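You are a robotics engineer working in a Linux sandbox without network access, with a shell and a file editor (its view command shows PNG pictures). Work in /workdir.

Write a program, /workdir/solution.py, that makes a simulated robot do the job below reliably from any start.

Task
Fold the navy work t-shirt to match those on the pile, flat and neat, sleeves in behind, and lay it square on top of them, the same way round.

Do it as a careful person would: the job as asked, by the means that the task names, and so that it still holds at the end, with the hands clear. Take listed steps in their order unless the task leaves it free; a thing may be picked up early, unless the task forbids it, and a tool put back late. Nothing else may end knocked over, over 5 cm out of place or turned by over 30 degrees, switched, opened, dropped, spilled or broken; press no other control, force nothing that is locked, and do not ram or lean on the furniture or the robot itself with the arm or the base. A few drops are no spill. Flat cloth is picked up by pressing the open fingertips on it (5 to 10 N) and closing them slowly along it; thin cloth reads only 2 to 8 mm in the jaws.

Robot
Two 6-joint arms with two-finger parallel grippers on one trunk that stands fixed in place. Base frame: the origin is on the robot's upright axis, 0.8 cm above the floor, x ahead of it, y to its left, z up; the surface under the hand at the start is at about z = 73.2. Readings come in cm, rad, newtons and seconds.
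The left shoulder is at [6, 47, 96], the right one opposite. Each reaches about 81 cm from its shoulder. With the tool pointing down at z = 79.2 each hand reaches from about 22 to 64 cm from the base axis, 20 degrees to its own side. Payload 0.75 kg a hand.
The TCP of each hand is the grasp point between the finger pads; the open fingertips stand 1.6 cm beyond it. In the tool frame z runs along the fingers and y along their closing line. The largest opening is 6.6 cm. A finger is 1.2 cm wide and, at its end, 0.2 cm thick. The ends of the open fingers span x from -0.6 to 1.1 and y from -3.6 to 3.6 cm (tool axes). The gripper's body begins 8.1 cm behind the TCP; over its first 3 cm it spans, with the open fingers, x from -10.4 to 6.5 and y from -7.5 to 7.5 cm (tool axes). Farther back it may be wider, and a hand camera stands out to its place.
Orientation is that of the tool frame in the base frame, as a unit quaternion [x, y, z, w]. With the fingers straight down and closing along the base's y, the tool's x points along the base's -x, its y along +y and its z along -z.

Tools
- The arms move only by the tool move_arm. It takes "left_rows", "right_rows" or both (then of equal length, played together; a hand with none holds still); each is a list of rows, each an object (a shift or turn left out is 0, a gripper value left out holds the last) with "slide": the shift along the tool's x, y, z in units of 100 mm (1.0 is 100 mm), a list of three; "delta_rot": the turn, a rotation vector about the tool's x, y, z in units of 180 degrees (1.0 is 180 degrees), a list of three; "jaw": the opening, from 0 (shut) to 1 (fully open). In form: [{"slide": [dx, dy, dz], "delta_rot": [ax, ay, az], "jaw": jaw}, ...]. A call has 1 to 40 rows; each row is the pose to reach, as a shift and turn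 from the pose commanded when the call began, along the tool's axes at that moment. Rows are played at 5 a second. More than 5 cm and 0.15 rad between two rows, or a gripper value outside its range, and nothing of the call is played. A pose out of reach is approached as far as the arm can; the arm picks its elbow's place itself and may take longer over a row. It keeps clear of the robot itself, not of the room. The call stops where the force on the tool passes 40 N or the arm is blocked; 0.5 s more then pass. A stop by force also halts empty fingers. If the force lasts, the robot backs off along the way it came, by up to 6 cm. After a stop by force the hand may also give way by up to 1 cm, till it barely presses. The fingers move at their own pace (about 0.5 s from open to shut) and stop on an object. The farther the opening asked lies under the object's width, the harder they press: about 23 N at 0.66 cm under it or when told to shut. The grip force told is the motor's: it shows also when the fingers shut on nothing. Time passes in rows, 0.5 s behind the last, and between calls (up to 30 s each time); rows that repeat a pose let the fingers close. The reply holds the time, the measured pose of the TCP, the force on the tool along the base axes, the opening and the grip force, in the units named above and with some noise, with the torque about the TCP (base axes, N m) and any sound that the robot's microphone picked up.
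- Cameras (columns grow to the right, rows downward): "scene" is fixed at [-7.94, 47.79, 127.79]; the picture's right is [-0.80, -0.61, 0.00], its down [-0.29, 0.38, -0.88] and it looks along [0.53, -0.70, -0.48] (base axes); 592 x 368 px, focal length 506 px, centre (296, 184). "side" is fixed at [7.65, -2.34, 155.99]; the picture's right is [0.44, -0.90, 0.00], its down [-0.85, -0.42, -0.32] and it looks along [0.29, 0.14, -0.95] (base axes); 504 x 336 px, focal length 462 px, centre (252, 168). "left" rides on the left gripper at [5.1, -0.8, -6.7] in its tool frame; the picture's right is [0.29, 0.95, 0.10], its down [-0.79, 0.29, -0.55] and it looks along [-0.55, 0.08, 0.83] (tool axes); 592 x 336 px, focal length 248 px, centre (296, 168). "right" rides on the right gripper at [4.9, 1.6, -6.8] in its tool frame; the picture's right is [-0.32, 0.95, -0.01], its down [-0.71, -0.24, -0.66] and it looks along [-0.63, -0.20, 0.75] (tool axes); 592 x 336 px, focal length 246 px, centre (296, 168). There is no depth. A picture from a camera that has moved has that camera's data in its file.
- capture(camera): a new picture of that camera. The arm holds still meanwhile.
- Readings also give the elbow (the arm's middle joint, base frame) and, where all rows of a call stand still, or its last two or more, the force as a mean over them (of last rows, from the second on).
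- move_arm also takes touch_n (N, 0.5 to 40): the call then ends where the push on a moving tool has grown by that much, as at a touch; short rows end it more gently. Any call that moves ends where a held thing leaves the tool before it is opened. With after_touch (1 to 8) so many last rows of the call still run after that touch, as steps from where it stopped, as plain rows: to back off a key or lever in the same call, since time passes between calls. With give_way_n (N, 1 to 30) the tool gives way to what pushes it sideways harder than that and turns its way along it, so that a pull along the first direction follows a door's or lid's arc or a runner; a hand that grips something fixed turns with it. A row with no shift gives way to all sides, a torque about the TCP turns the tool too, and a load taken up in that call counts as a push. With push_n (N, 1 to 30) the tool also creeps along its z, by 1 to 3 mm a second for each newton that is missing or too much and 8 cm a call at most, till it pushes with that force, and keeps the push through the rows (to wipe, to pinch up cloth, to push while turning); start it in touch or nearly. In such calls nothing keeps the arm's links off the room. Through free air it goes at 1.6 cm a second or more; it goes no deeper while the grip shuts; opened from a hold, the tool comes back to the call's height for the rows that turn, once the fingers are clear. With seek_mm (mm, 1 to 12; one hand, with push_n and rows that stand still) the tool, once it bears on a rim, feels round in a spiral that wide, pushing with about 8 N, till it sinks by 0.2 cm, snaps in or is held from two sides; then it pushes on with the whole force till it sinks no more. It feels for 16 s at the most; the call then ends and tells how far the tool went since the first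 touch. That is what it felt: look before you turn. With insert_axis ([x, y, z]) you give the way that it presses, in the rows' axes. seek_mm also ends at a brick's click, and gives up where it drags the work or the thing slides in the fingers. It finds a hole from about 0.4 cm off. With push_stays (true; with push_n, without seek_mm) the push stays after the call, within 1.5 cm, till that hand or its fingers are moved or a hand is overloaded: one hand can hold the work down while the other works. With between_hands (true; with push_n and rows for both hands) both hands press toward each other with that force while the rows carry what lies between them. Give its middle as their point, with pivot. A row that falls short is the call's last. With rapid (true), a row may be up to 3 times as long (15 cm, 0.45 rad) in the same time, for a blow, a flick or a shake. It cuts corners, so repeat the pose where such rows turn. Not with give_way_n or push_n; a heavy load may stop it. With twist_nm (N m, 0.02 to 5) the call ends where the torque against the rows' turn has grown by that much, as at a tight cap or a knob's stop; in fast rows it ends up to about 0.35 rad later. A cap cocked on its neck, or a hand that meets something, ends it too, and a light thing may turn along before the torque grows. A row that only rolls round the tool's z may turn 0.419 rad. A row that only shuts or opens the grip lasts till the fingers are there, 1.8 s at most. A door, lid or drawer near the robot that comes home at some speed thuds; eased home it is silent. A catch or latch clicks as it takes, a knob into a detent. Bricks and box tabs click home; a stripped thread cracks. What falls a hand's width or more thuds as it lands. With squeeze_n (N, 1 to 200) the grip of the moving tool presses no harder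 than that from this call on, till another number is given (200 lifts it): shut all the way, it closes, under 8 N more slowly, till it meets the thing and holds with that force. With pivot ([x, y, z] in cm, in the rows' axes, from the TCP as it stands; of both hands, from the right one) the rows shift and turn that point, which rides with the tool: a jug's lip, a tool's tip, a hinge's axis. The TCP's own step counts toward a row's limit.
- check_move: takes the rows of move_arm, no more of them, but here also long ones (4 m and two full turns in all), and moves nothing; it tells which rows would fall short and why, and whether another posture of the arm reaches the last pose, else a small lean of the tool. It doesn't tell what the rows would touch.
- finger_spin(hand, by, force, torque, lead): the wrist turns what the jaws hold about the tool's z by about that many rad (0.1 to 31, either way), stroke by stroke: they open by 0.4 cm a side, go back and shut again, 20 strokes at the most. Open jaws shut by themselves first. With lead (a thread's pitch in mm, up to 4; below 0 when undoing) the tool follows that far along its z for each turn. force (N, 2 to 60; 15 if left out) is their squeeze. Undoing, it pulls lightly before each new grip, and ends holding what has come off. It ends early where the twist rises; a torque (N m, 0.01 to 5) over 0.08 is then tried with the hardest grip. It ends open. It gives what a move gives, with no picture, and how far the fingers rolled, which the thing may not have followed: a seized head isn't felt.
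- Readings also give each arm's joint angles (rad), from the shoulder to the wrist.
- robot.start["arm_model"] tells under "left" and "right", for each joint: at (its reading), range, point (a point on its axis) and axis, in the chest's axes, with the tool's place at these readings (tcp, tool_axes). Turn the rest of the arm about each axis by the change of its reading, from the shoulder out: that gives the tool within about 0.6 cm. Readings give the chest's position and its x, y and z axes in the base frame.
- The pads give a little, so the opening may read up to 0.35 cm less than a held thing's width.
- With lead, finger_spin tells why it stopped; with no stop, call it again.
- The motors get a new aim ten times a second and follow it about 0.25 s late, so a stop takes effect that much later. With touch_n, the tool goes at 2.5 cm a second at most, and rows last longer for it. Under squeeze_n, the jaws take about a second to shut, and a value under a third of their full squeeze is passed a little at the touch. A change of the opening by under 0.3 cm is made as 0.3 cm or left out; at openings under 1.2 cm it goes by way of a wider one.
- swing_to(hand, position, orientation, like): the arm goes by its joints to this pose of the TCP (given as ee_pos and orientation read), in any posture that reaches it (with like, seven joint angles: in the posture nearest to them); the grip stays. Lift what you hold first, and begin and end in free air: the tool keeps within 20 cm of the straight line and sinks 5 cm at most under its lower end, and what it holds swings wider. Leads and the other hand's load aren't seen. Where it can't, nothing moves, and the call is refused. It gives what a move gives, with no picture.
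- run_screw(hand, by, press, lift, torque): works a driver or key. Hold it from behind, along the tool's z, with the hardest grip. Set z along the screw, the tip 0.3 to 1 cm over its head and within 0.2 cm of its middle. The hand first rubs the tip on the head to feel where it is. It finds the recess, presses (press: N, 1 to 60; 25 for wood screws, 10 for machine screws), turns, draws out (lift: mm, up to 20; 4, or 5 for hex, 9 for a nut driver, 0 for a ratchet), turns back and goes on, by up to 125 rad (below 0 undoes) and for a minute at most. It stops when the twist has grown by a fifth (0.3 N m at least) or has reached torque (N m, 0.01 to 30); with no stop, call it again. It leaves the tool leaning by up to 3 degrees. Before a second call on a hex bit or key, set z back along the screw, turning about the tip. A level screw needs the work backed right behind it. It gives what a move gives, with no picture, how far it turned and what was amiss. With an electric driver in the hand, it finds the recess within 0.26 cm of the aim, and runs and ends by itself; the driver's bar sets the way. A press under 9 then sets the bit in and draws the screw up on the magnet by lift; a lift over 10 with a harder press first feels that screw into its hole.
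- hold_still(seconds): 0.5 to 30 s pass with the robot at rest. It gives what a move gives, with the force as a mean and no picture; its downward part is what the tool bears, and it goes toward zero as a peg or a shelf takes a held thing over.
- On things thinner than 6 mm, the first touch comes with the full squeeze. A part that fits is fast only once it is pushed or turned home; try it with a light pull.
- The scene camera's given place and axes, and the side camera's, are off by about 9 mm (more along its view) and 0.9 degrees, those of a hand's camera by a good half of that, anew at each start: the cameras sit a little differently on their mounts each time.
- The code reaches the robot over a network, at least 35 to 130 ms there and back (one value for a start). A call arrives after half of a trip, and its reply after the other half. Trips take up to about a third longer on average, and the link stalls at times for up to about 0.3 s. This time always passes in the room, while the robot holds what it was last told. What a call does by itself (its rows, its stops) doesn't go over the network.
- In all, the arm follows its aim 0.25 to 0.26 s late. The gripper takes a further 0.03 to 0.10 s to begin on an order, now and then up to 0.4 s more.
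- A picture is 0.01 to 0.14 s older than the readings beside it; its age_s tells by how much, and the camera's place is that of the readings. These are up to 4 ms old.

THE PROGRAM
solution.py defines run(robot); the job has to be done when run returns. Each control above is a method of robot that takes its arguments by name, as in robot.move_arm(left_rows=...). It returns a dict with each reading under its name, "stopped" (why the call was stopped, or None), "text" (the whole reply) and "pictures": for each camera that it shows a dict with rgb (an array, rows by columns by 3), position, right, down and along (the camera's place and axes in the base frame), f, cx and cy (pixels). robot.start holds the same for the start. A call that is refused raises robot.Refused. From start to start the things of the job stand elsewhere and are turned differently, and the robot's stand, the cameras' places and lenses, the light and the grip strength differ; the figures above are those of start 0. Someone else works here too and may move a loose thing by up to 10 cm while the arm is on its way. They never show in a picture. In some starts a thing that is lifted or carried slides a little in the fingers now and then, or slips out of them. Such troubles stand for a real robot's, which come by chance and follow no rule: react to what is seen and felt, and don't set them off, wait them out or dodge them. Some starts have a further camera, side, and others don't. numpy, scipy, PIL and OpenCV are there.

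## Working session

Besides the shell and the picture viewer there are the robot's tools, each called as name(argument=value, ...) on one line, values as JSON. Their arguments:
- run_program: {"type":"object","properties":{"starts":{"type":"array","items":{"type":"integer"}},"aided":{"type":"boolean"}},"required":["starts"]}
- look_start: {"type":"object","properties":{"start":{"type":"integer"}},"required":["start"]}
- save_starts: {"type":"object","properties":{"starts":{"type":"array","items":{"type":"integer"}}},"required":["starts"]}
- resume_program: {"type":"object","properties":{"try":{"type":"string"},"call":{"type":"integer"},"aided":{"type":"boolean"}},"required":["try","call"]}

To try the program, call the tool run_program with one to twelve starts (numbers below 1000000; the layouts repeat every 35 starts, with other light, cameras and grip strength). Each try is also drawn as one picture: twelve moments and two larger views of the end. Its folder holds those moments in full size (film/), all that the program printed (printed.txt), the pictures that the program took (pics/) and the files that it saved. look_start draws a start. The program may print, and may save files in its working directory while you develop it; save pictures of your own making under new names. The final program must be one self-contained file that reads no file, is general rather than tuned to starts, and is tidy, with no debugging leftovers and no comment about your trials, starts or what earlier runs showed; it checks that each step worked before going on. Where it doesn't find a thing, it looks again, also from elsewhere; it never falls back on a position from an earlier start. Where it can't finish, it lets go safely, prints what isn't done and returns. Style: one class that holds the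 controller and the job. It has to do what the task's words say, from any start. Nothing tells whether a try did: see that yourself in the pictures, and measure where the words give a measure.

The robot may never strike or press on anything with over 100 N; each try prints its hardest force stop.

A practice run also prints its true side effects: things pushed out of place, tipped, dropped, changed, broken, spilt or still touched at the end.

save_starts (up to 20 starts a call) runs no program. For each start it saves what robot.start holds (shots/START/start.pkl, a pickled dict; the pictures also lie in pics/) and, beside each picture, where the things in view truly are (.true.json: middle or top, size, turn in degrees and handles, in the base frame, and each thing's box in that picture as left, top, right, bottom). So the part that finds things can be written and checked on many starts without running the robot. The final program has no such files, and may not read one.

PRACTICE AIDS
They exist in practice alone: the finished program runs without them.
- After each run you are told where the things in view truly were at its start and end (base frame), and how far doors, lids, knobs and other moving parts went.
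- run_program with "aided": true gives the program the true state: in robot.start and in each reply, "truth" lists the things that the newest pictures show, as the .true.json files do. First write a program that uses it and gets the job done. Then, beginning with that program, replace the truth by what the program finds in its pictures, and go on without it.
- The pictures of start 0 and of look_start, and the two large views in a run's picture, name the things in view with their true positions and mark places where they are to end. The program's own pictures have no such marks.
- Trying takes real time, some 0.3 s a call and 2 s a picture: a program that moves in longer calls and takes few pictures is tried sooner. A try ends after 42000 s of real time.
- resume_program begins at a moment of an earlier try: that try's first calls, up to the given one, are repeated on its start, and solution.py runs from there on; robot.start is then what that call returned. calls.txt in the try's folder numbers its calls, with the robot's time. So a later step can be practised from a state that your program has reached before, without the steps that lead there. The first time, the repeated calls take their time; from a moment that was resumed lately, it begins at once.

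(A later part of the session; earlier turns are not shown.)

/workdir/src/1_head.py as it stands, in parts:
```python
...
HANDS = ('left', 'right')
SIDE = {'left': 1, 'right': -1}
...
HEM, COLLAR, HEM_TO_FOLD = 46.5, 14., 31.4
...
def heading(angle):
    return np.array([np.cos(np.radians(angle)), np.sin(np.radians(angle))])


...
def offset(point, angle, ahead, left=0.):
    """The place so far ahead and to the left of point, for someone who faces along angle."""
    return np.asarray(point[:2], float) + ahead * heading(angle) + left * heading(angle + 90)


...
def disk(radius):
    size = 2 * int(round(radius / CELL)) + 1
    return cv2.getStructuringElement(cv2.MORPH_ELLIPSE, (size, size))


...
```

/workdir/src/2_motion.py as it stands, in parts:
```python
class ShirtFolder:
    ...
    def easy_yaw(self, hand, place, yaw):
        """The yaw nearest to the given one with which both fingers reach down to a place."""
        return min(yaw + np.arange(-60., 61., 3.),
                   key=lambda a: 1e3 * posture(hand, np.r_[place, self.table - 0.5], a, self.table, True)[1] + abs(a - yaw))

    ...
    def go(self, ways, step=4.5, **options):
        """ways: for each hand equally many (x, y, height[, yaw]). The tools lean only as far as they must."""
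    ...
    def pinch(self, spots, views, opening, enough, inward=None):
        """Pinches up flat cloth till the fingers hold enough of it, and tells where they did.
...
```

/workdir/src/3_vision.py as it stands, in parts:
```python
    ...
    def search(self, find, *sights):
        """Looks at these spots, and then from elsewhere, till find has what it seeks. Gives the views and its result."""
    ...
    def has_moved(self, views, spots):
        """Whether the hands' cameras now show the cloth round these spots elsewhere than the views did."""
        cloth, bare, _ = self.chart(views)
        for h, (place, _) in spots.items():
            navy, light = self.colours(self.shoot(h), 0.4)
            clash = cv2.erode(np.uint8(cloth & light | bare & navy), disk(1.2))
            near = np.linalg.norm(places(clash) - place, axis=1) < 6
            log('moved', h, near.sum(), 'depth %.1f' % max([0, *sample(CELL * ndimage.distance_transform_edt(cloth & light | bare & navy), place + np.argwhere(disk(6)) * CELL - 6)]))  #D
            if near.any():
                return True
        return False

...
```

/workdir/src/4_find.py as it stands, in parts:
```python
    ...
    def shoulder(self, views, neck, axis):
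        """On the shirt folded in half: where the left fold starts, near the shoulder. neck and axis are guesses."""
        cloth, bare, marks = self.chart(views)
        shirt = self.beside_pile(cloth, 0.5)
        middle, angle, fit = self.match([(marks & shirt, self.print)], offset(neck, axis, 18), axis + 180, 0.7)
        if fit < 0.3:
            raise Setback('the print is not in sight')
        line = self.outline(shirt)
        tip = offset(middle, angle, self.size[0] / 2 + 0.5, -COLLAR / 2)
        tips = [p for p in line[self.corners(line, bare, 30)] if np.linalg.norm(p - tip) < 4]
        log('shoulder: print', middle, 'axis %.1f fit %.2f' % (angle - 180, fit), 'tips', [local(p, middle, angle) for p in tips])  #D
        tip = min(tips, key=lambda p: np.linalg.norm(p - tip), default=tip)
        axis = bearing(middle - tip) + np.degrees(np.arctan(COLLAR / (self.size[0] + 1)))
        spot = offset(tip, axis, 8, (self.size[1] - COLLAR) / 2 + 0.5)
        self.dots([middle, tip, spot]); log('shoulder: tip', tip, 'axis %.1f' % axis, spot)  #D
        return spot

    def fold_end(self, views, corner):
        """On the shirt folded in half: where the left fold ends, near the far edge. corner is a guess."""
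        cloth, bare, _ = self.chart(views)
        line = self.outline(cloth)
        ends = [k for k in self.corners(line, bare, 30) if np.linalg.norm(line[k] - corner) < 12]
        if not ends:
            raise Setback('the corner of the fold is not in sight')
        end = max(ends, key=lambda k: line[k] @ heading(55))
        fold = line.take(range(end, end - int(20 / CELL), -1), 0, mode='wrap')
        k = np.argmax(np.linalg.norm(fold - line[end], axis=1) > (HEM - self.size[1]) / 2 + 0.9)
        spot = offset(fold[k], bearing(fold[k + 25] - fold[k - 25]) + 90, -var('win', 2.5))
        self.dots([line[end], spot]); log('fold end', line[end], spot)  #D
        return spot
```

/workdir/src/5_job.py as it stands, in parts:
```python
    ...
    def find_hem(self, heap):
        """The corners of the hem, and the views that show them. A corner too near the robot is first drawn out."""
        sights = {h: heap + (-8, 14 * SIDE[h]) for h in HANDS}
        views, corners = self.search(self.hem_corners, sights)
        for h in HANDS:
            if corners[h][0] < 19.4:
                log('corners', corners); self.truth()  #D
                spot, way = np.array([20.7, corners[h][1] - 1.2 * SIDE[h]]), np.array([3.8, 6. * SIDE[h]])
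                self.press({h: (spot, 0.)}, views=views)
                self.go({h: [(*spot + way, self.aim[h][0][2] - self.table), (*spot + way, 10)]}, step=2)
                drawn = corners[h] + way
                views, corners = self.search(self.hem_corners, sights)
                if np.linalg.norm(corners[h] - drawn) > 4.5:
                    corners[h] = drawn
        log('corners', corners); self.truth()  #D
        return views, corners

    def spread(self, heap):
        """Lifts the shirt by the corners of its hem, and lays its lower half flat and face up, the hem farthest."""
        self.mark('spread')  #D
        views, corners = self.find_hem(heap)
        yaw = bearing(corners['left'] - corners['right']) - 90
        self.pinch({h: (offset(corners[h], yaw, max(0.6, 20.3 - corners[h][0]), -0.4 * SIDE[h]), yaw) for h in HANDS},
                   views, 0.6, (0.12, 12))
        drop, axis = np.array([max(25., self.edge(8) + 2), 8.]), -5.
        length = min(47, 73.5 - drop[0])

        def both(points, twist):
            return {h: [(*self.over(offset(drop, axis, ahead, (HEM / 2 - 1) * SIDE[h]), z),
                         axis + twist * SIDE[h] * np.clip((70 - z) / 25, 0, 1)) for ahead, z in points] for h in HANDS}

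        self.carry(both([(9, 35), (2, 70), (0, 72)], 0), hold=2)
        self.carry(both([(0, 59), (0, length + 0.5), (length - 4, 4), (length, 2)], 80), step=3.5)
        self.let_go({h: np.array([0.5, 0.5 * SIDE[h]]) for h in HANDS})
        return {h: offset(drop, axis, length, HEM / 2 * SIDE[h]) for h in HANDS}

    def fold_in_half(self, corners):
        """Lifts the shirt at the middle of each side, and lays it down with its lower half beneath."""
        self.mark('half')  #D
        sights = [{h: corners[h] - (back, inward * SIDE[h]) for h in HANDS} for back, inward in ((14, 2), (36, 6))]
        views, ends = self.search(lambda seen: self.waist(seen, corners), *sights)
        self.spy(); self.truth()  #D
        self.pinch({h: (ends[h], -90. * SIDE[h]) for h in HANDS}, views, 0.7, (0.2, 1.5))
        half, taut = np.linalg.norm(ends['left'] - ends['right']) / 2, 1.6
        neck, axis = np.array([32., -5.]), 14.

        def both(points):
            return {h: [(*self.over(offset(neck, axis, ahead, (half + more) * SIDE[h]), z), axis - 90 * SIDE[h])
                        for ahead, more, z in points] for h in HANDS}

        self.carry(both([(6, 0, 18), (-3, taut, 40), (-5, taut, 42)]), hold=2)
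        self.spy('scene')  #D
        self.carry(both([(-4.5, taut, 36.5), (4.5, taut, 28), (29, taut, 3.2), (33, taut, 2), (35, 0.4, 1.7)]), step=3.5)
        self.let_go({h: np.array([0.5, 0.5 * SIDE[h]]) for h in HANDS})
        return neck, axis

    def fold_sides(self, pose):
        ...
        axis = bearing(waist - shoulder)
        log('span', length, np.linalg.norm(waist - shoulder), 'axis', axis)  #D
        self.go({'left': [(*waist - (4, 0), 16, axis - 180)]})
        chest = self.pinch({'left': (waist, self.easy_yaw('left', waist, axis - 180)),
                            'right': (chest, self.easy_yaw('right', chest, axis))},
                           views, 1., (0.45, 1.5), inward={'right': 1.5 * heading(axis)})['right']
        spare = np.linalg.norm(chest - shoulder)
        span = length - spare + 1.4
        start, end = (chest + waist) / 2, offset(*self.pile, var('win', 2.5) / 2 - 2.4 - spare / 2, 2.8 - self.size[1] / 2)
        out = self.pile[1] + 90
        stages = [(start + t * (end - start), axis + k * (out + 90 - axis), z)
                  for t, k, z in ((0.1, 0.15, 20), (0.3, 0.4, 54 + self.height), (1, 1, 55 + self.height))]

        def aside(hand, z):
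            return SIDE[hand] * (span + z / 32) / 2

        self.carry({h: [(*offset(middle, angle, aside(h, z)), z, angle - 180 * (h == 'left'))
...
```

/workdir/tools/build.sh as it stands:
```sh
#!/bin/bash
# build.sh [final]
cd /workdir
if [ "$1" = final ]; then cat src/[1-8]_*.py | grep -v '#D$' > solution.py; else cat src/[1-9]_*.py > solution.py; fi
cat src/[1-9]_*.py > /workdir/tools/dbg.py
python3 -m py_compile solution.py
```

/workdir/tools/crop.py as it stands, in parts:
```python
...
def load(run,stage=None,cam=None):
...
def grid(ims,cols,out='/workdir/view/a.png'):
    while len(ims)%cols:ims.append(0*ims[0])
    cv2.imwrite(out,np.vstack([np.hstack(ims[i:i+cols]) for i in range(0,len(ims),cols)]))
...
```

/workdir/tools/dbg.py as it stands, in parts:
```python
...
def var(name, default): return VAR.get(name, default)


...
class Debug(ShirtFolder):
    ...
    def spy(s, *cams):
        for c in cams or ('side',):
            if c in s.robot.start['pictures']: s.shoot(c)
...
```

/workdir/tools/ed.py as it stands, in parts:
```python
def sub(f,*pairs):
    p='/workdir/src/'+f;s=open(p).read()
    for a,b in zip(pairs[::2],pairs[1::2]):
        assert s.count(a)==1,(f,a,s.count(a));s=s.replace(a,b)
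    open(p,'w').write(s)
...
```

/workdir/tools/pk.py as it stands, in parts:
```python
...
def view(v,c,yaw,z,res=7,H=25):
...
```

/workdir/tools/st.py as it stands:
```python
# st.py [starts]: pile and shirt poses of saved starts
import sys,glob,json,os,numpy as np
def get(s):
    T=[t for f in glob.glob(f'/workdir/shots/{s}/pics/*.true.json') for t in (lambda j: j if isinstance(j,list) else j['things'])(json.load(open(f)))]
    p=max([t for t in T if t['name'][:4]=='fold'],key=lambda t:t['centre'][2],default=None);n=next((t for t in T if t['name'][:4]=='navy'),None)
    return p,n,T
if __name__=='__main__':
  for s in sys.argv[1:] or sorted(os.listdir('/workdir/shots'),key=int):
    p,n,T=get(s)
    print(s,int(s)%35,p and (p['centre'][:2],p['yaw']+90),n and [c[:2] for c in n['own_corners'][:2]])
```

View /workdir/view/a.png

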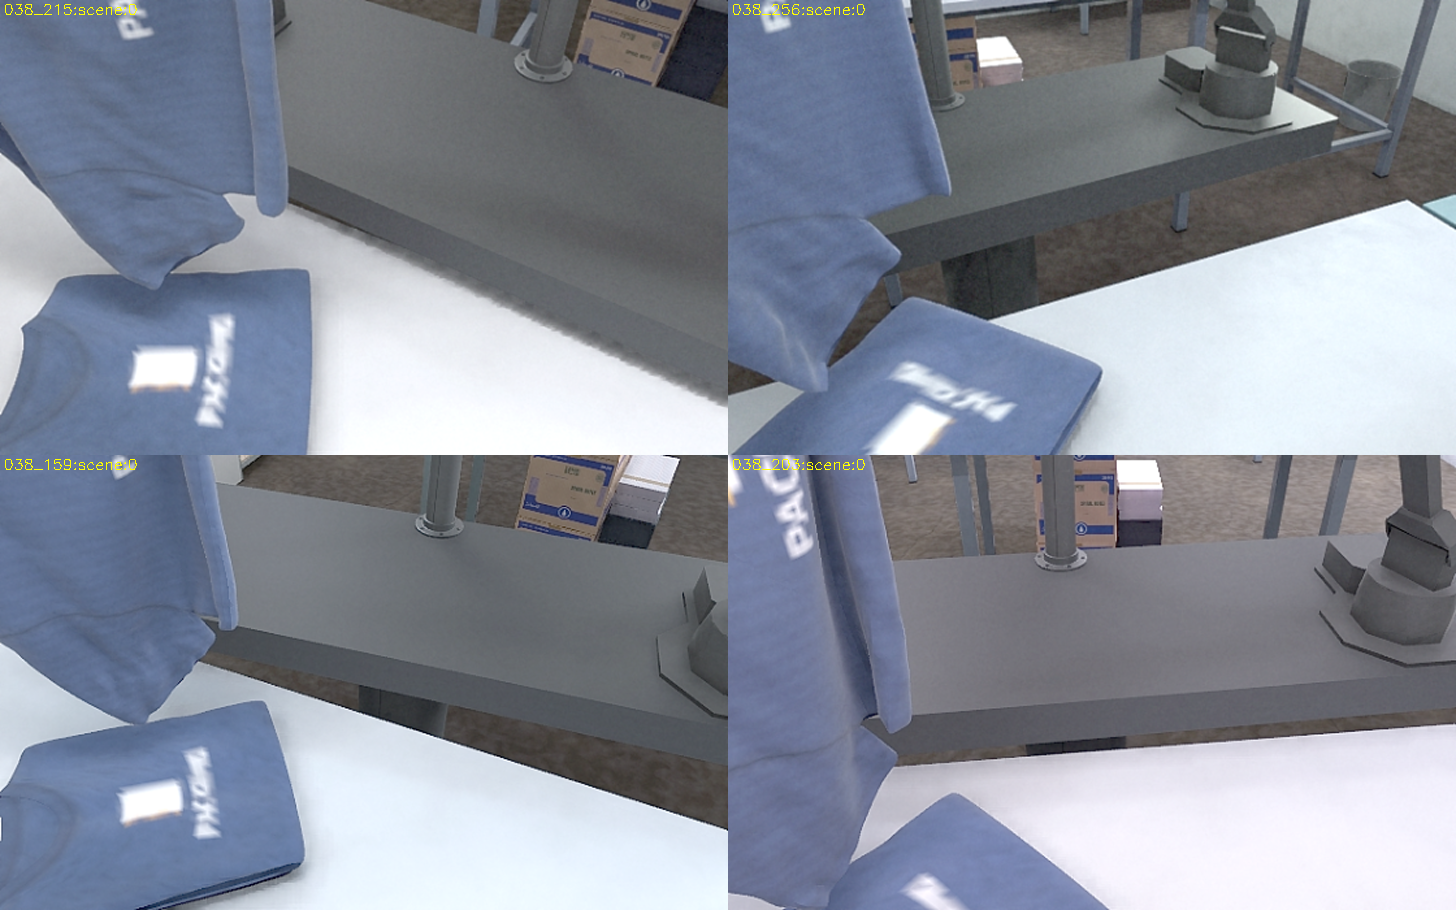

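```bash
cd /workdir && ls old; ls -d runs/03[0-7]_* | sed 's/runs.//' | tr '\n' ' '; for d in old/src_02[6-9] old/src_03*; do echo $d; grep -h "spot = offset(fold\|span = \|return SIDE\[hand\] \* (span" $d/*.py; cat $d/var.json | cut -c1-400; echo; done
```

```text
src_023
src_024
src_025
src_026
src_027
src_028
src_029
src_038
old/src_026
        span = int(1.6 / CELL)
        spot = offset(fold[k], bearing(fold[k + 25] - fold[k - 25]) + 90, -var('hin', 2.5))
        span = np.linalg.norm(waist - shoulder) + var('taut2', 0.3)
{"all": {}, "5": {"taut1": 0.2, "flat": 0, "sweep": 0}, "3": {"taut1": 0.8, "flat": 1, "sweep": 0}, "26": {"taut1": 1.6, "flat": 0, "sweep": 2.5}, "9": {"taut1": 0.2, "flat": 1, "sweep": 2.5}, "30": {"taut1": 0.8, "flat": 0, "sweep": 0}, "28": {"taut1": 1.6, "flat": 1, "sweep": 0}, "21": {"taut1": 0.2, "flat": 0, "sweep": 2.5}, "2": {"taut1": 0.8, "flat": 1, "sweep": 2.5}, "1": {"taut1": 1.6, "fla

old/src_027
        span = int(1.6 / CELL)
        spot = offset(fold[k], bearing(fold[k + 25] - fold[k - 25]) + 90, -var('hin', 2.5))
        span = np.linalg.norm(waist - shoulder) + var('taut2', 1.)
{"all": {"sweep": 1.5}, "21": {"taut2": 1, "high": 1, "flat": 0, "d": 32, "sin": 4.5}, "2": {"taut2": 1, "high": 1, "flat": 1, "d": 32.5, "sin": 3.9}, "7": {"taut2": 1.6, "high": 2, "flat": 0, "d": 32, "sin": 4.5}, "23": {"taut2": 1.6, "high": 2, "flat": 1, "d": 32.5, "sin": 3.9}, "26": {"taut2": 1, "high": 1, "flat": 0, "d": 32.5, "sin": 3.9}, "0": {"taut2": 1, "high": 1, "flat": 1, "d": 32, "sin

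old/src_028
        span = int(1.6 / CELL)
        spot = offset(fold[k], bearing(fold[k + 25] - fold[k - 25]) + 90, -2.5)
        span = np.linalg.norm(waist - shoulder) + var('taut2', 1.4)
            return SIDE[hand] * (span + z / 32) / 2
{"121": {"zlag": 0}, "127": {"zlag": 0}, "138": {"zlag": 0}, "118": {"zlag": 0}, "133": {"zlag": 0}, "112": {"zlag": 0}}

old/src_029
        span = int(1.6 / CELL)
        spot = offset(fold[k], bearing(fold[k + 25] - fold[k - 25]) + 90, -2.5)
        span = length - spare + var('taut2', 1.4)
            return SIDE[hand] * (span + z / 32) / 2
{"122": {"span": 22.5}, "162": {"span": 22.5}, "107": {"span": 22.5}, "141": {"span": 22.5}, "147": {"span": 22.5}, "125": {"span": 22.5}}

old/src_038
        span = int(1.6 / CELL)
        spot = offset(fold[k], bearing(fold[k + 25] - fold[k - 25]) + 90, -var('win', 2.5))
        span = length - spare + 1.4
            return SIDE[hand] * (span + z / 32) / 2
{"220":{"win":3.2},"292":{"win":3.2},"159":{"win":3.2},"203":{"win":3.2},"352":{"win":3.2}}
ls: cannot access 'runs/03[0-7]_*': No such file or directory
```

```bash
cd /workdir && python3 - <<'E'
import sys,glob,cv2,numpy as np
sys.path.insert(0,'tools')
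from crop import load,grid
from pk import view
ims=[]
for r in ('027','028','029'):
    for d in sorted(glob.glob(f'runs/{r}_start*')):
        V=load(d.split('/')[1],'check',['right'])
        if not V: continue
        v=V[0];p=v['things']['fold']
        im=view(v,np.array(p['centre']),p['yaw']+90,p['centre'][2]+2.2,res=4,H=24);cv2.putText(im,d[5:].replace('start',''),(2,12),0,0.45,(0,0,255),1);ims.append(im)
grid(ims,7)
E
```

```text
(no output)
```

View /workdir/view/a.png

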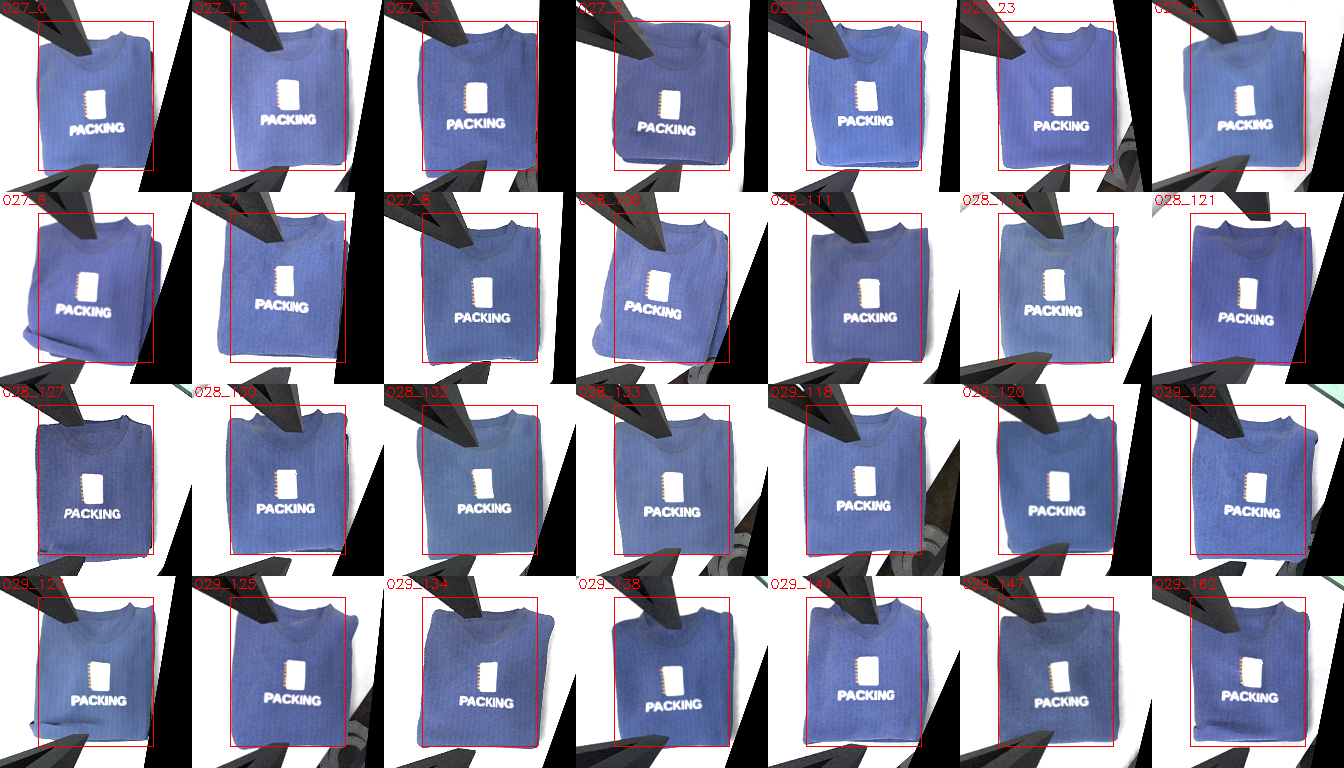

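```bash
cd /workdir && for v in 028 029; do echo "== $v"; awk '/def spread/,/def inspect/' old/src_$v/5_job.py | grep -v '#D$' | grep -v '"""' | grep -v '^$' ; done | cut -c1-170 | awk '/== 028/{f=1} /def fold_sides/{g=1} /== 029/{f=0} {if(!f||g) print}'; grep -A1 "k = np.argmax" old/src_02[789]/4_find.py | cut -c1-170;  grep "HEM_TO_FOLD =" old/src_02[789]/1_head.py
```

```text
    def fold_sides(self, pose):
        neck, axis = pose
        corner = offset(neck, axis, 35.5, HEM / 2)
        sights = {'left': corner - (8, 6), 'right': offset(neck, axis, 14, 1)}
        views = self.look(sights)
        shoulder, waist = self.shoulder(views, neck, axis), self.fold_end(views, corner)
        spare = max(0, np.linalg.norm(waist - shoulder) - 25.8)
        shoulder = shoulder + spare * unit(waist - shoulder)
        span = np.linalg.norm(waist - shoulder) + var('taut2', 1.4)
        self.fetch_pile(shoulder + (0.5, -2))
        views = self.look(sights)
        waist = self.fold_end(views, corner)
        axis = bearing(waist - shoulder)
        self.go({'left': [(*waist - (4, 0), 16, axis - 180)]})
        self.pinch({'left': (waist, self.easy_yaw('left', waist, axis - 180)),
                    'right': (shoulder, self.easy_yaw('right', shoulder, axis))}, views, enough=0.47)
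        start, end = (shoulder + waist) / 2, offset(*self.pile, -1.9 - spare / 2, 1.7 - self.size[1] / 2)
        out = self.pile[1] + 90
        stages = [(start + t * (end - start), axis + k * (out + 90 - axis), z)
                  for t, k, z in ((0.1, 0.15, 20), (0.4, 0.5, 46), (1, 1, 55 + self.height))]
        def aside(hand, z):
            return SIDE[hand] * (span + z / 32) / 2
        self.carry({h: [(*offset(middle, angle, aside(h, z)), z, angle - 180 * (h == 'left'))
                        for middle, angle, z in stages] for h in HANDS}, hold=3)
        width = {'left': self.size[1] + 1.7, 'right': self.size[1] + 0.2}
        def both(points):
            return {h: [np.r_[offset(end, out, ahead + k * width[h], aside(h, z + k * width[h]) - 2 * k),
                              z + k * width[h] + self.height] for k, ahead, z in points] for h in HANDS}
        self.carry(both([(0, 4, 52), (1, 4, -5), (1, -7, -0.5), (1, -12, -6), (0, 4, 5.5)]), step=3.2)
        self.carry({h: [way[0] + self.lag(h) * (1, 1, var('zlag', 0.6))] for h, way in both([(0, 0, 3.3)]).items()}, step=2.5)
        self.let_go({h: offset((0, 0), out, -1.5, 0.7 * SIDE[h]) for h in HANDS})
        self.go({'left': [(30, 30, 30, 0)], 'right': [(*self.aim['right'][0][:2], 26, 30)]})
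    def inspect(self):
== 029
    def spread(self, views):
        close = self.look({h: self.heap + (-8, 14 * SIDE[h]) for h in HANDS})
        try:
            corners = self.hem_corners(close)
        except Setback:
            corners = self.hem_corners(views + close)
        yaw = bearing(corners['left'] - corners['right']) - 90
        for h in HANDS:
            if corners[h][0] < 19.4:
                spot = offset(corners[h], yaw, 21 - corners[h][0], -1.5 * SIDE[h])
                self.press({h: (spot, yaw)})
                self.go({h: [(*spot + (5, 0), self.aim[h][0][2] - self.table), (*spot + (5, 0), 10)]}, step=2)
                raise Moved('the hem lies too near the robot')
        self.pinch({h: (offset(corners[h], yaw, max(0.6, 20.3 - corners[h][0]), -0.4 * SIDE[h]), yaw) for h in HANDS},
                   close, 0.6)
        drop, axis = np.array([max(25., self.edge(8) + 2), 8.]), -5.
        length = min(var('len', 47), 73.5 - drop[0])
        def both(points, twist):
            return {h: [(*self.over(offset(drop, axis, ahead, (HEM / 2 - 1) * SIDE[h]), z),
                         axis + twist * SIDE[h] * np.clip((70 - z) / 25, 0, 1)) for ahead, z in points] for h in HANDS}
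        self.carry(both([(9, 35), (2, 70), (0, 72)], 0), hold=2)
        self.carry(both([(0, 59), (0, 43), (length - 4, 4), (length, 2)], 80), step=3.5)
        self.let_go({h: np.array([0.5, 0.5 * SIDE[h]]) for h in HANDS})
        return {h: offset(drop, axis, length, HEM / 2 * SIDE[h]) for h in HANDS}
    def fold_in_half(self, corners):
        views = [view for back, inward in ((14, 2), (36, 6))
                 for view in self.look({h: corners[h] - (back, inward * SIDE[h]) for h in HANDS})]
        ends = self.waist(views, corners)
        self.pinch({h: (ends[h], -90. * SIDE[h]) for h in HANDS}, views, 0.7, 0.2)
        half, taut = np.linalg.norm(ends['left'] - ends['right']) / 2, 1.6
        neck, axis = np.array([32., -5.]), 14.
        def both(points):
            return {h: [(*self.over(offset(neck, axis, ahead, (half + more) * SIDE[h]), z), axis - 90 * SIDE[h])
                        for ahead, more, z in points] for h in HANDS}
        self.carry(both([(6, 0, 18), (-3, taut, 40), (-5, taut, 42)]), hold=2)
        self.carry(both([(-4.5, taut, 36.5), (4.5, taut, 28), (29, taut, 3.2), (33, taut, 2), (35, 0.4, 1.7)]), step=3.5)
        self.let_go({h: np.array([0.5, 0.5 * SIDE[h]]) for h in HANDS})
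        return neck, axis
    def fold_sides(self, pose):
        neck, axis = pose
        corner = offset(neck, axis, 35.5, HEM / 2)
        sights = {'left': corner - (8, 6), 'right': offset(neck, axis, 14, 1)}
        views = self.look(sights)
        shoulder, waist = self.shoulder(views, neck, axis), self.fold_end(views, corner)
        length = np.linalg.norm(waist - shoulder)
        chest = shoulder + max(0, length - var('span', 24)) * unit(waist - shoulder)
        self.fetch_pile(shoulder + (1.5, -2))
        views = self.look(sights)
        waist = self.fold_end(views, corner)
        axis = bearing(waist - shoulder)
        self.go({'left': [(*waist - (4, 0), 16, axis - 180)]})
        chest = self.pinch({'left': (waist, self.easy_yaw('left', waist, axis - 180)),
                            'right': (chest, self.easy_yaw('right', chest, axis))},
                           views, enough=var('enough', 0.45), inward={'right': 1.5 * heading(axis)})['right']
        spare = np.linalg.norm(chest - shoulder)
        span = length - spare + var('taut2', 1.4)
        start, end = (chest + waist) / 2, offset(*self.pile, -1.5 - spare / 2, 1.7 - self.size[1] / 2)
        out = self.pile[1] + 90
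        stages = [(start + t * (end - start), axis + k * (out + 90 - axis), z)
                  for t, k, z in ((0.1, 0.15, 20), (0.3, 0.4, 54 + self.height), (1, 1, 55 + self.height))]
        def aside(hand, z):
            return SIDE[hand] * (span + z / 32) / 2
        self.carry({h: [(*offset(middle, angle, aside(h, z)), z, angle - 180 * (h == 'left'))
                        for middle, angle, z in stages] for h in HANDS}, hold=3)
        width = {'left': self.size[1] + 1.7, 'right': self.size[1] + 0.2}
        def both(points):
            return {h: [np.r_[offset(end, out, ahead + k * width[h], aside(h, z + k * width[h]) - 2 * k),
                              z + k * width[h] + self.height] for k, ahead, z in points] for h in HANDS}
        self.carry(both([(0, 4, 52), (1, 4, -5), (1, -7, -0.5), (1, -12, -6), (0, 4, 5.5)]), step=3.2)
        self.carry({h: [way[0] + self.lag(h) * (1, 1, var('zlag', 0.6))] for h, way in both([(0, 0, 3.3)]).items()}, step=2.5)
        self.let_go({h: offset((0, 0), out, -1.5, 0.7 * SIDE[h]) for h in HANDS})
        self.go({'left': [(30, 30, 30, 0)], 'right': [(*self.aim['right'][0][:2], 26, 30)]})
    def inspect(self):
old/src_027/4_find.py:        k = np.argmax(np.linalg.norm(fold - line[end], axis=1) > (HEM - self.size[1]) / 2 + var('hm', 0.3))
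old/src_027/4_find.py-        spot = offset(fold[k], bearing(fold[k + 25] - fold[k - 25]) + 90, -var('hin', 2.5))
--
old/src_028/4_find.py:        k = np.argmax(np.linalg.norm(fold - line[end], axis=1) > (HEM - self.size[1]) / 2 + 0.3)
old/src_028/4_find.py-        spot = offset(fold[k], bearing(fold[k + 25] - fold[k - 25]) + 90, -2.5)
--
old/src_029/4_find.py:        k = np.argmax(np.linalg.norm(fold - line[end], axis=1) > (HEM - self.size[1]) / 2 + 0.3)
old/src_029/4_find.py-        spot = offset(fold[k], bearing(fold[k + 25] - fold[k - 25]) + 90, -2.5)
old/src_029/1_head.py:HEM, COLLAR, HEM_TO_FOLD = 46.5, 14., 32.2
```

```bash
cd /workdir && cat tools/ed.py; cat tools/mk.sh; python3 - <<'E'
import sys;sys.path.insert(0,'tools')
def sub(f,a,b):
    p='/workdir/src/'+f;s=open(p).read();assert s.count(a)==1,(a,s.count(a));open(p,'w').write(s.replace(a,b))
sub('3_vision.py',"""            clash = cv2.erode(np.uint8(cloth & light | bare & navy), disk(1.2))""","""            light &= ~navy
            clash = cv2.erode(np.uint8(cloth & light | bare & navy), disk(1.2))""")
sub('5_job.py',"""        sights = {h: heap + (-8, 14 * SIDE[h]) for h in HANDS}
        views, corners = self.search(self.hem_corners, sights)""","""        sights = [{h: heap + (-8, 14 * SIDE[h] + left) for h in HANDS} for left in (-6, 6)]
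        views, corners = self.search(self.hem_corners, *sights)""")
sub('5_job.py',"""                views, corners = self.search(self.hem_corners, sights)""","""                views, corners = self.search(self.hem_corners, *sights)""")
sub('5_job.py',"(0, length + 0.5), (length - 4, 4)","(0, length + var('pull', -2)), (length - 4, 4)")
sub('5_job.py',"views, 0.7, (0.2, 1.5))","views, var('hopen', 0.7), (0.2, 1.5))")
sub('5_job.py',"""        self.go({'left': [(*waist - (4, 0), 16, axis - 180)]})
        chest = self.pinch({'left': (waist, self.easy_yaw('left', waist, axis - 180)),
                            'right': (chest, self.easy_yaw('right', chest, axis))},
                           views, 1., (0.45, 1.5), inward={'right': 1.5 * heading(axis)})['right']
""","""        twist = {'left': -90 if var('across', 0) else -180, 'right': 0}
        self.go({'left': [(*waist - (4, 0), 16, axis + twist['left'])]})
        if var('across', 0):
            spot = offset(waist, axis, 3.3 * var('open', 0.6))
            for h in var('order', HANDS):
                if h == 'left':
                    self.pinch({'left': (spot, self.easy_yaw('left', spot, axis - 90))}, views, var('open', 0.6), (0.25, 1.5), inward={'left': -0.8 * heading(axis)})
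                else:
                    chest = self.pinch({'right': (chest, self.easy_yaw('right', chest, axis))}, views, 1., (0.45, 1.5), inward={'right': 1.5 * heading(axis)})['right']
                views = None
        else:
            chest = self.pinch({'left': (waist, self.easy_yaw('left', waist, axis - 180)),
                                'right': (chest, self.easy_yaw('right', chest, axis))},
                               views, 1., (0.45, 1.5), inward={'right': 1.5 * heading(axis)})['right']
        self.spy('left', 'right')  #D
""")
sub('5_job.py',"2.8 - self.size[1] / 2","2.4 - self.size[1] / 2")
sub('5_job.py',"((0.1, 0.15, 20), (0.3, 0.4, 54 + self.height), (1, 1, 55 + self.height))","((0, 0.15, 20), (0, 0.4, 56 + self.height), (1, 1, 55 + self.height))")
sub('5_job.py',"angle - 180 * (h == 'left'))","angle + twist[h])")
sub('4_find.py',"(self.size[1] - COLLAR) / 2 + 0.5)","(self.size[1] - COLLAR) / 2 + 0.7)")
sub('4_find.py',"(HEM - self.size[1]) / 2 + 0.9)","(HEM - self.size[1]) / 2 + 0.6)")
E
echo '{"all":{"across":1}}' > src/var.json; tools/build.sh; tools/mk.sh 5 9 2>&1 | tail -20; python3 tools/st.py | head -8
```

```text
def sub(f,*pairs):
    p='/workdir/src/'+f;s=open(p).read()
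    for a,b in zip(pairs[::2],pairs[1::2]):
        assert s.count(a)==1,(f,a,s.count(a));s=s.replace(a,b)
    open(p,'w').write(s)
def put(f,start,end,text):
    p='/workdir/src/'+f;s=open(p).read();a=s.index(start);b=s.index(end,a+1) if end else len(s)
    open(p,'w').write(s[:a]+text+s[b:])
#!/bin/bash
cd /workdir; for s in "$@"; do echo $s; done | xargs -P2 -I{} sh -c 'python3 tools/mock.py {} > /tmp/m{}.txt 2>&1'; for s in "$@"; do echo -n "# $s "; awk '{k=$1 $2 $3; if(!(k in seen)) print; seen[k]=1}' /tmp/m$s.txt | cut -c1-${W:-330} | tail -6; done
# 5 draw 55 -36 -7 47 -43;cost 74;stroke 47 -43 -7 52 -30 -40 37 -55 82 38 -36 49 ;cost 31;stroke 52 -30 -40 46 -22 -58 63 -48 139 51 -42 122 ; !! strain right 67 -25 104 9e-05;stroke 46 -22 -58 56 -31 -25 30 -11 -58 37 -30 -25;stroke 56 -31 -25 55 -36 -7 53 -14 -115 47 -21 -97;
done t= 185.6
# 9 draw 52 -33 8 47 -43;cost 86;stroke 47 -43 8 44 -32 -15 46 -57 98 38 -45 74;cost 51;stroke 44 -32 -15 46 -22 -54 35 -44 74 32 -25 35;stroke 46 -22 -54 53 -29 -13 30 -12 -54 34 -32 -13 ;stroke 53 -29 -13 52 -33 8 43 -13 -103 37 -21 -81;
done t= 179.3
0 0 None [[23.5, -7.2], [22.0, 22.5]]
1 1 None [[31.0, -6.8], [34.7, 22.6]]
2 2 ([44.6, -46.4], 1.0) [[17.5, -6.7], [19.6, 22.9]]
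3 3 ([49.1, -37.3], 6.0) [[22.8, -8.9], [19.6, 20.6]]
4 4 None [[29.6, -10.0], [36.2, 19.0]]
5 5 None [[32.1, 0.7], [36.1, 30.1]]
6 6 ([49.3, -40.7], 13.0) [[29.5, -11.0], [32.6, 18.5]]
7 7 ([44.1, -50.1], 4.0) [[19.8, -14.7], [22.4, 14.9]]Exception ignored on flushing sys.stdout:
BrokenPipeError: [Errno 32] Broken pipe
```

```bash
cd /workdir && python3 - <<'E'
import json
A=dict(across=1,open=.6,win=2.7);B=dict(across=1,open=.6,win=2.9,order=['right','left']);C=dict(across=1,open=.75,win=3.6);D=dict(win=1.4)
v={215:A,292:A,94:A,159:B,276:B,220:B,203:C,84:C,256:D,352:D,230:D,241:D}
json.dump({str(k):{**d,'hopen':(.7,.5)[i%2]} for i,(k,d) in enumerate(v.items())},open('src/var.json','w'))
E
tools/build.sh
```

```text
(no output)
```

run_program(starts=[215,292,94,159,276,220,203,84,256,352,230,241], aided=true)

```text
start 215: the program ran to its end; ended at 227 s after 165 calls; force stops 0; side effects: none; picture: runs/039_start215/film.png
truly, at the start (base frame, cm): navy work t-shirt middle [38.4, 1.9, 74.8], its own corners (two of the hem, then the upper outer ends) [[22.6, -9.8, 73.2], [26.7, 19.6, 73.5], [50.0, 23.3, 73.5], [36.9, -17.1, 75.5]], the middle of its top edge [52.1, 2.8, 73.9], 31% lying open; folded work t-shirt middle [47.2, -46.2, 76.0], turned -97.0 degrees; folded work t-shirt middle [47.5, -47.0, 73.9], turned -99.0 degrees
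truly, at the end (base frame, cm): navy work t-shirt middle [38.3, -46.1, 78.2], its own corners (two of the hem, then the upper outer ends) [[35.9, -51.7, 77.2], [22.7, -37.3, 73.6], [44.1, -42.2, 77.8], [53.1, -50.7, 77.2]], the middle of its top edge [60.6, -55.4, 77.1], 33% lying open; folded work t-shirt middle [44.5, -48.1, 76.0], turned -98.0 degrees; folded work t-shirt middle [45.9, -49.4, 73.9], turned -98.0 degrees
The shirt is not neatly folded on the pile: it does not lie square on the pile.

start 292: the program ran to its end; ended at 235 s after 160 calls; force stops 0; side effects: none; picture: runs/039_start292/film.png
truly, at the start (base frame, cm): navy work t-shirt middle [41.7, 0.4, 75.0], its own corners (two of the hem, then the upper outer ends) [[32.4, -17.0, 73.4], [23.7, 11.4, 73.7], [43.1, 24.6, 73.7], [48.4, -17.5, 75.7]], the middle of its top edge [53.7, 6.9, 74.1], 32% lying open; folded work t-shirt middle [46.7, -46.5, 76.2], turned -65.0 degrees; folded work t-shirt middle [47.2, -47.5, 74.1], turned -68.0 degrees
truly, at the end (base frame, cm): navy work t-shirt middle [43.9, -46.4, 78.3], its own corners (two of the hem, then the upper outer ends) [[55.4, -39.7, 77.5], [62.8, -48.0, 77.5], [48.2, -42.5, 78.1], [53.0, -47.1, 77.2]], the middle of its top edge [58.7, -38.6, 77.6], 28% lying open; folded work t-shirt middle [44.4, -45.6, 76.2], turned -63.0 degrees; folded work t-shirt middle [44.7, -47.1, 74.1], turned -64.0 degrees

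start 94: the program ran to its end; ended at 102 s after 108 calls; force stops 0; side effects: none; picture: runs/039_start94/film.png
truly, at the start (base frame, cm): navy work t-shirt middle [49.0, 5.7, 74.9], its own corners (two of the hem, then the upper outer ends) [[32.1, -4.3, 73.4], [39.3, 24.5, 73.6], [62.8, 25.7, 73.6], [45.5, -13.0, 75.6]], the middle of its top edge [62.7, 5.1, 74.0], 32% lying open
truly, at the end (base frame, cm): navy work t-shirt middle [37.9, 5.0, 71.5], its own corners (two of the hem, then the upper outer ends) [[70.6, -18.6, 75.4], [74.2, 27.6, 73.7], [20.1, 30.1, 68.8], [21.2, -24.9, 65.5]], the middle of its top edge [22.6, 6.4, 55.7], 74% lying open; folded work t-shirt middle [48.6, -47.2, 76.1], turned -98.0 degrees; folded work t-shirt middle [48.9, -48.3, 74.1], turned -100.0 degrees
The shirt is not neatly folded on the pile: the shirt keeps being moved.

start 159: the program ran to its end; ended at 254 s after 167 calls; force stops 0; side effects: none; picture: runs/039_start159/film.png
truly, at the start (base frame, cm): navy work t-shirt middle [46.3, 1.0, 74.8], its own corners (two of the hem, then the upper outer ends) [[29.9, -9.8, 73.3], [35.6, 19.3, 73.5], [59.0, 21.7, 73.5], [43.7, -17.9, 75.5]], the middle of its top edge [60.0, 1.2, 73.9], 32% lying open; folded work t-shirt middle [43.7, -46.5, 76.0], turned -104.0 degrees; folded work t-shirt middle [43.9, -47.7, 74.0], turned -107.0 degrees
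truly, at the end (base frame, cm): navy work t-shirt middle [40.4, -46.0, 78.6], its own corners (two of the hem, then the upper outer ends) [[49.7, -46.7, 77.2], [51.8, -53.1, 77.4], [49.0, -48.2, 77.8], [45.0, -46.5, 77.1]], the middle of its top edge [59.2, -47.0, 77.2], 29% lying open; folded work t-shirt middle [41.2, -45.6, 76.0], turned -101.0 degrees; folded work t-shirt middle [42.1, -47.0, 74.0], turned -104.0 degrees

start 276: the program ran to its end; ended at 258 s after 179 calls; force stops 0; side effects: none; picture: runs/039_start276/film.png
truly, at the start (base frame, cm): navy work t-shirt middle [35.6, 12.7, 74.8], its own corners (two of the hem, then the upper outer ends) [[25.5, -4.2, 73.3], [18.1, 24.6, 73.6], [38.2, 36.8, 73.6], [41.4, -5.5, 75.6]], the middle of its top edge [47.9, 18.7, 74.0], 32% lying open; folded work t-shirt middle [43.7, -32.9, 76.1], turned -92.0 degrees; folded work t-shirt middle [44.3, -34.0, 74.0], turned -95.0 degrees
truly, at the end (base frame, cm): navy work t-shirt middle [41.9, -35.1, 78.3], its own corners (two of the hem, then the upper outer ends) [[53.9, -33.6, 77.2], [57.5, -43.5, 77.2], [50.2, -35.3, 77.9], [46.1, -38.0, 77.1]], the middle of its top edge [59.6, -34.1, 77.2], 27% lying open; folded work t-shirt middle [43.1, -35.2, 76.1], turned -95.0 degrees; folded work t-shirt middle [43.5, -36.4, 74.0], turned -97.0 degrees

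start 220: the program ran to its end; ended at 235 s after 166 calls; force stops 0; side effects: none; picture: runs/039_start220/film.png
truly, at the start (base frame, cm): navy work t-shirt middle [38.0, 1.0, 75.2], its own corners (two of the hem, then the upper outer ends) [[20.6, -8.1, 73.6], [29.1, 20.3, 73.9], [52.7, 20.4, 73.9], [33.6, -17.5, 75.9]], the middle of its top edge [51.6, -0.2, 74.3], 31% lying open; folded work t-shirt middle [43.2, -44.3, 76.4], turned -94.0 degrees; folded work t-shirt middle [43.7, -45.5, 74.4], turned -96.0 degrees
truly, at the end (base frame, cm): navy work t-shirt middle [40.2, -44.1, 78.9], its own corners (two of the hem, then the upper outer ends) [[51.5, -44.9, 78.6], [51.8, -45.7, 78.0], [46.3, -40.1, 79.9], [50.1, -43.1, 77.6]], the middle of its top edge [58.6, -45.6, 77.4], 27% lying open; folded work t-shirt middle [39.9, -42.5, 76.4], turned -90.0 degrees; folded work t-shirt middle [40.4, -43.2, 74.4], turned -92.0 degrees; punch comb middle [47.7, 62.3, 77.0], turned -91.0 degrees

start 203: the program ran to its end; ended at 253 s after 169 calls; force stops 0; side effects: none; picture: runs/039_start203/film.png
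truly, at the start (base frame, cm): navy work t-shirt middle [36.9, -2.1, 76.6], its own corners (two of the hem, then the upper outer ends) [[23.7, -16.6, 75.0], [21.9, 13.0, 75.3], [44.1, 21.1, 75.3], [39.1, -21.0, 77.3]], the middle of its top edge [50.1, 1.5, 75.7], 31% lying open; folded work t-shirt middle [43.0, -41.8, 77.8], turned -70.0 degrees; folded work t-shirt middle [43.4, -42.9, 75.7], turned -73.0 degrees
truly, at the end (base frame, cm): navy work t-shirt middle [44.1, -43.4, 80.1], its own corners (two of the hem, then the upper outer ends) [[56.4, -38.8, 78.9], [59.4, -45.8, 78.9], [46.3, -39.6, 80.1], [54.0, -44.6, 79.0]], the middle of its top edge [60.4, -38.9, 78.9], 27% lying open; folded work t-shirt middle [43.9, -43.6, 77.8], turned -74.0 degrees; folded work t-shirt middle [44.1, -44.0, 75.7], turned -75.0 degrees
The shirt is not neatly folded on the pile: it does not lie square on the pile.

start 84: the program ran to its end; ended at 230 s after 158 calls; force stops 0; side effects: none; picture: runs/039_start84/film.png
truly, at the start (base frame, cm): navy work t-shirt middle [43.5, 10.1, 74.9], its own corners (two of the hem, then the upper outer ends) [[25.8, 1.6, 73.3], [35.4, 29.7, 73.6], [58.9, 28.9, 73.6], [38.5, -8.3, 75.6]], the middle of its top edge [57.1, 8.4, 74.0], 32% lying open
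truly, at the end (base frame, cm): navy work t-shirt middle [50.2, -36.6, 78.4], its own corners (two of the hem, then the upper outer ends) [[62.8, -34.5, 77.2], [65.0, -40.3, 77.2], [55.2, -33.1, 78.2], [58.1, -40.6, 77.2]], the middle of its top edge [67.8, -35.5, 77.3], 28% lying open; folded work t-shirt middle [51.0, -36.3, 76.1], turned -87.0 degrees; folded work t-shirt middle [51.3, -36.5, 74.1], turned -88.0 degrees

start 256: the program ran to its end; ended at 208 s after 147 calls; force stops 0; side effects: none; picture: runs/039_start256/film.png
truly, at the start (base frame, cm): navy work t-shirt middle [52.1, 7.8, 76.4], its own corners (two of the hem, then the upper outer ends) [[40.1, -7.8, 74.8], [36.1, 21.6, 75.1], [57.6, 31.4, 75.1], [55.8, -10.9, 77.1]], the middle of its top edge [65.1, 12.3, 75.5], 32% lying open
truly, at the end (base frame, cm): navy work t-shirt middle [60.3, -38.9, 79.8], its own corners (two of the hem, then the upper outer ends) [[71.6, -36.2, 79.6], [72.5, -45.8, 78.9], [68.5, -38.5, 78.9], [66.4, -41.6, 78.7]], the middle of its top edge [79.4, -41.3, 78.8], 31% lying open; folded work t-shirt middle [61.7, -38.8, 77.6], turned -95.0 degrees; folded work t-shirt middle [62.8, -40.1, 75.6], turned -96.0 degrees

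start 352: the program ran to its end; ended at 215 s after 149 calls; force stops 0; side effects: none; picture: runs/039_start352/film.png
truly, at the start (base frame, cm): navy work t-shirt middle [41.8, 16.7, 75.2], its own corners (two of the hem, then the upper outer ends) [[26.9, 3.9, 73.6], [29.0, 33.5, 73.9], [51.9, 38.8, 73.9], [41.6, -2.4, 75.9]], the middle of its top edge [55.4, 18.5, 74.3], 32% lying open; folded work t-shirt middle [54.0, -35.8, 76.4], turned -88.0 degrees; folded work t-shirt middle [54.6, -36.8, 74.4], turned -91.0 degrees
truly, at the end (base frame, cm): navy work t-shirt middle [53.1, -34.3, 78.7], its own corners (two of the hem, then the upper outer ends) [[61.9, -35.4, 77.5], [65.4, -43.4, 78.9], [62.2, -32.9, 78.9], [58.7, -35.8, 77.5]], the middle of its top edge [72.1, -35.4, 77.5], 30% lying open; folded work t-shirt middle [54.9, -34.1, 76.4], turned -97.0 degrees; folded work t-shirt middle [55.6, -35.4, 74.4], turned -97.0 degrees

start 230: the program ran to its end; ended at 211 s after 149 calls; force stops 0; side effects: none; picture: runs/039_start230/film.png
truly, at the start (base frame, cm): navy work t-shirt middle [48.2, 4.4, 76.2], its own corners (two of the hem, then the upper outer ends) [[35.4, -10.5, 74.7], [32.9, 19.0, 74.9], [54.8, 27.7, 74.9], [50.9, -14.5, 76.9]], the middle of its top edge [61.3, 8.2, 75.3], 32% lying open; folded work t-shirt middle [55.5, -36.8, 77.4], turned -105.0 degrees; folded work t-shirt middle [55.5, -36.9, 75.4], turned -108.0 degrees
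truly, at the end (base frame, cm): navy work t-shirt middle [53.5, -38.3, 79.7], its own corners (two of the hem, then the upper outer ends) [[60.3, -39.6, 79.9], [65.1, -45.6, 78.6], [62.1, -40.4, 80.3], [57.7, -42.9, 78.5]], the middle of its top edge [72.1, -42.0, 78.6], 31% lying open; folded work t-shirt middle [55.2, -38.9, 77.4], turned -104.0 degrees; folded work t-shirt middle [56.0, -39.3, 75.4], turned -106.0 degrees

start 241: the program ran to its end; ended at 249 s after 165 calls; force stops 0; side effects: none; picture: runs/039_start241/film.png
truly, at the start (base frame, cm): navy work t-shirt middle [40.6, 7.6, 75.3], its own corners (two of the hem, then the upper outer ends) [[30.4, -9.2, 73.8], [23.1, 19.5, 74.1], [43.2, 31.8, 74.1], [46.4, -10.5, 76.1]], the middle of its top edge [52.9, 13.6, 74.5], 32% lying open; folded work t-shirt middle [48.7, -38.0, 76.6], turned -92.0 degrees; folded work t-shirt middle [49.2, -39.1, 74.5], turned -95.0 degrees
truly, at the end (base frame, cm): navy work t-shirt middle [46.6, -37.7, 79.0], its own corners (two of the hem, then the upper outer ends) [[58.4, -33.4, 77.7], [63.8, -48.5, 77.7], [53.2, -35.7, 78.5], [49.7, -36.2, 77.6]], the middle of its top edge [63.6, -37.8, 78.1], 27% lying open; folded work t-shirt middle [48.4, -36.8, 76.6], turned -93.0 degrees; folded work t-shirt middle [49.4, -38.2, 74.5], turned -95.0 degrees
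```

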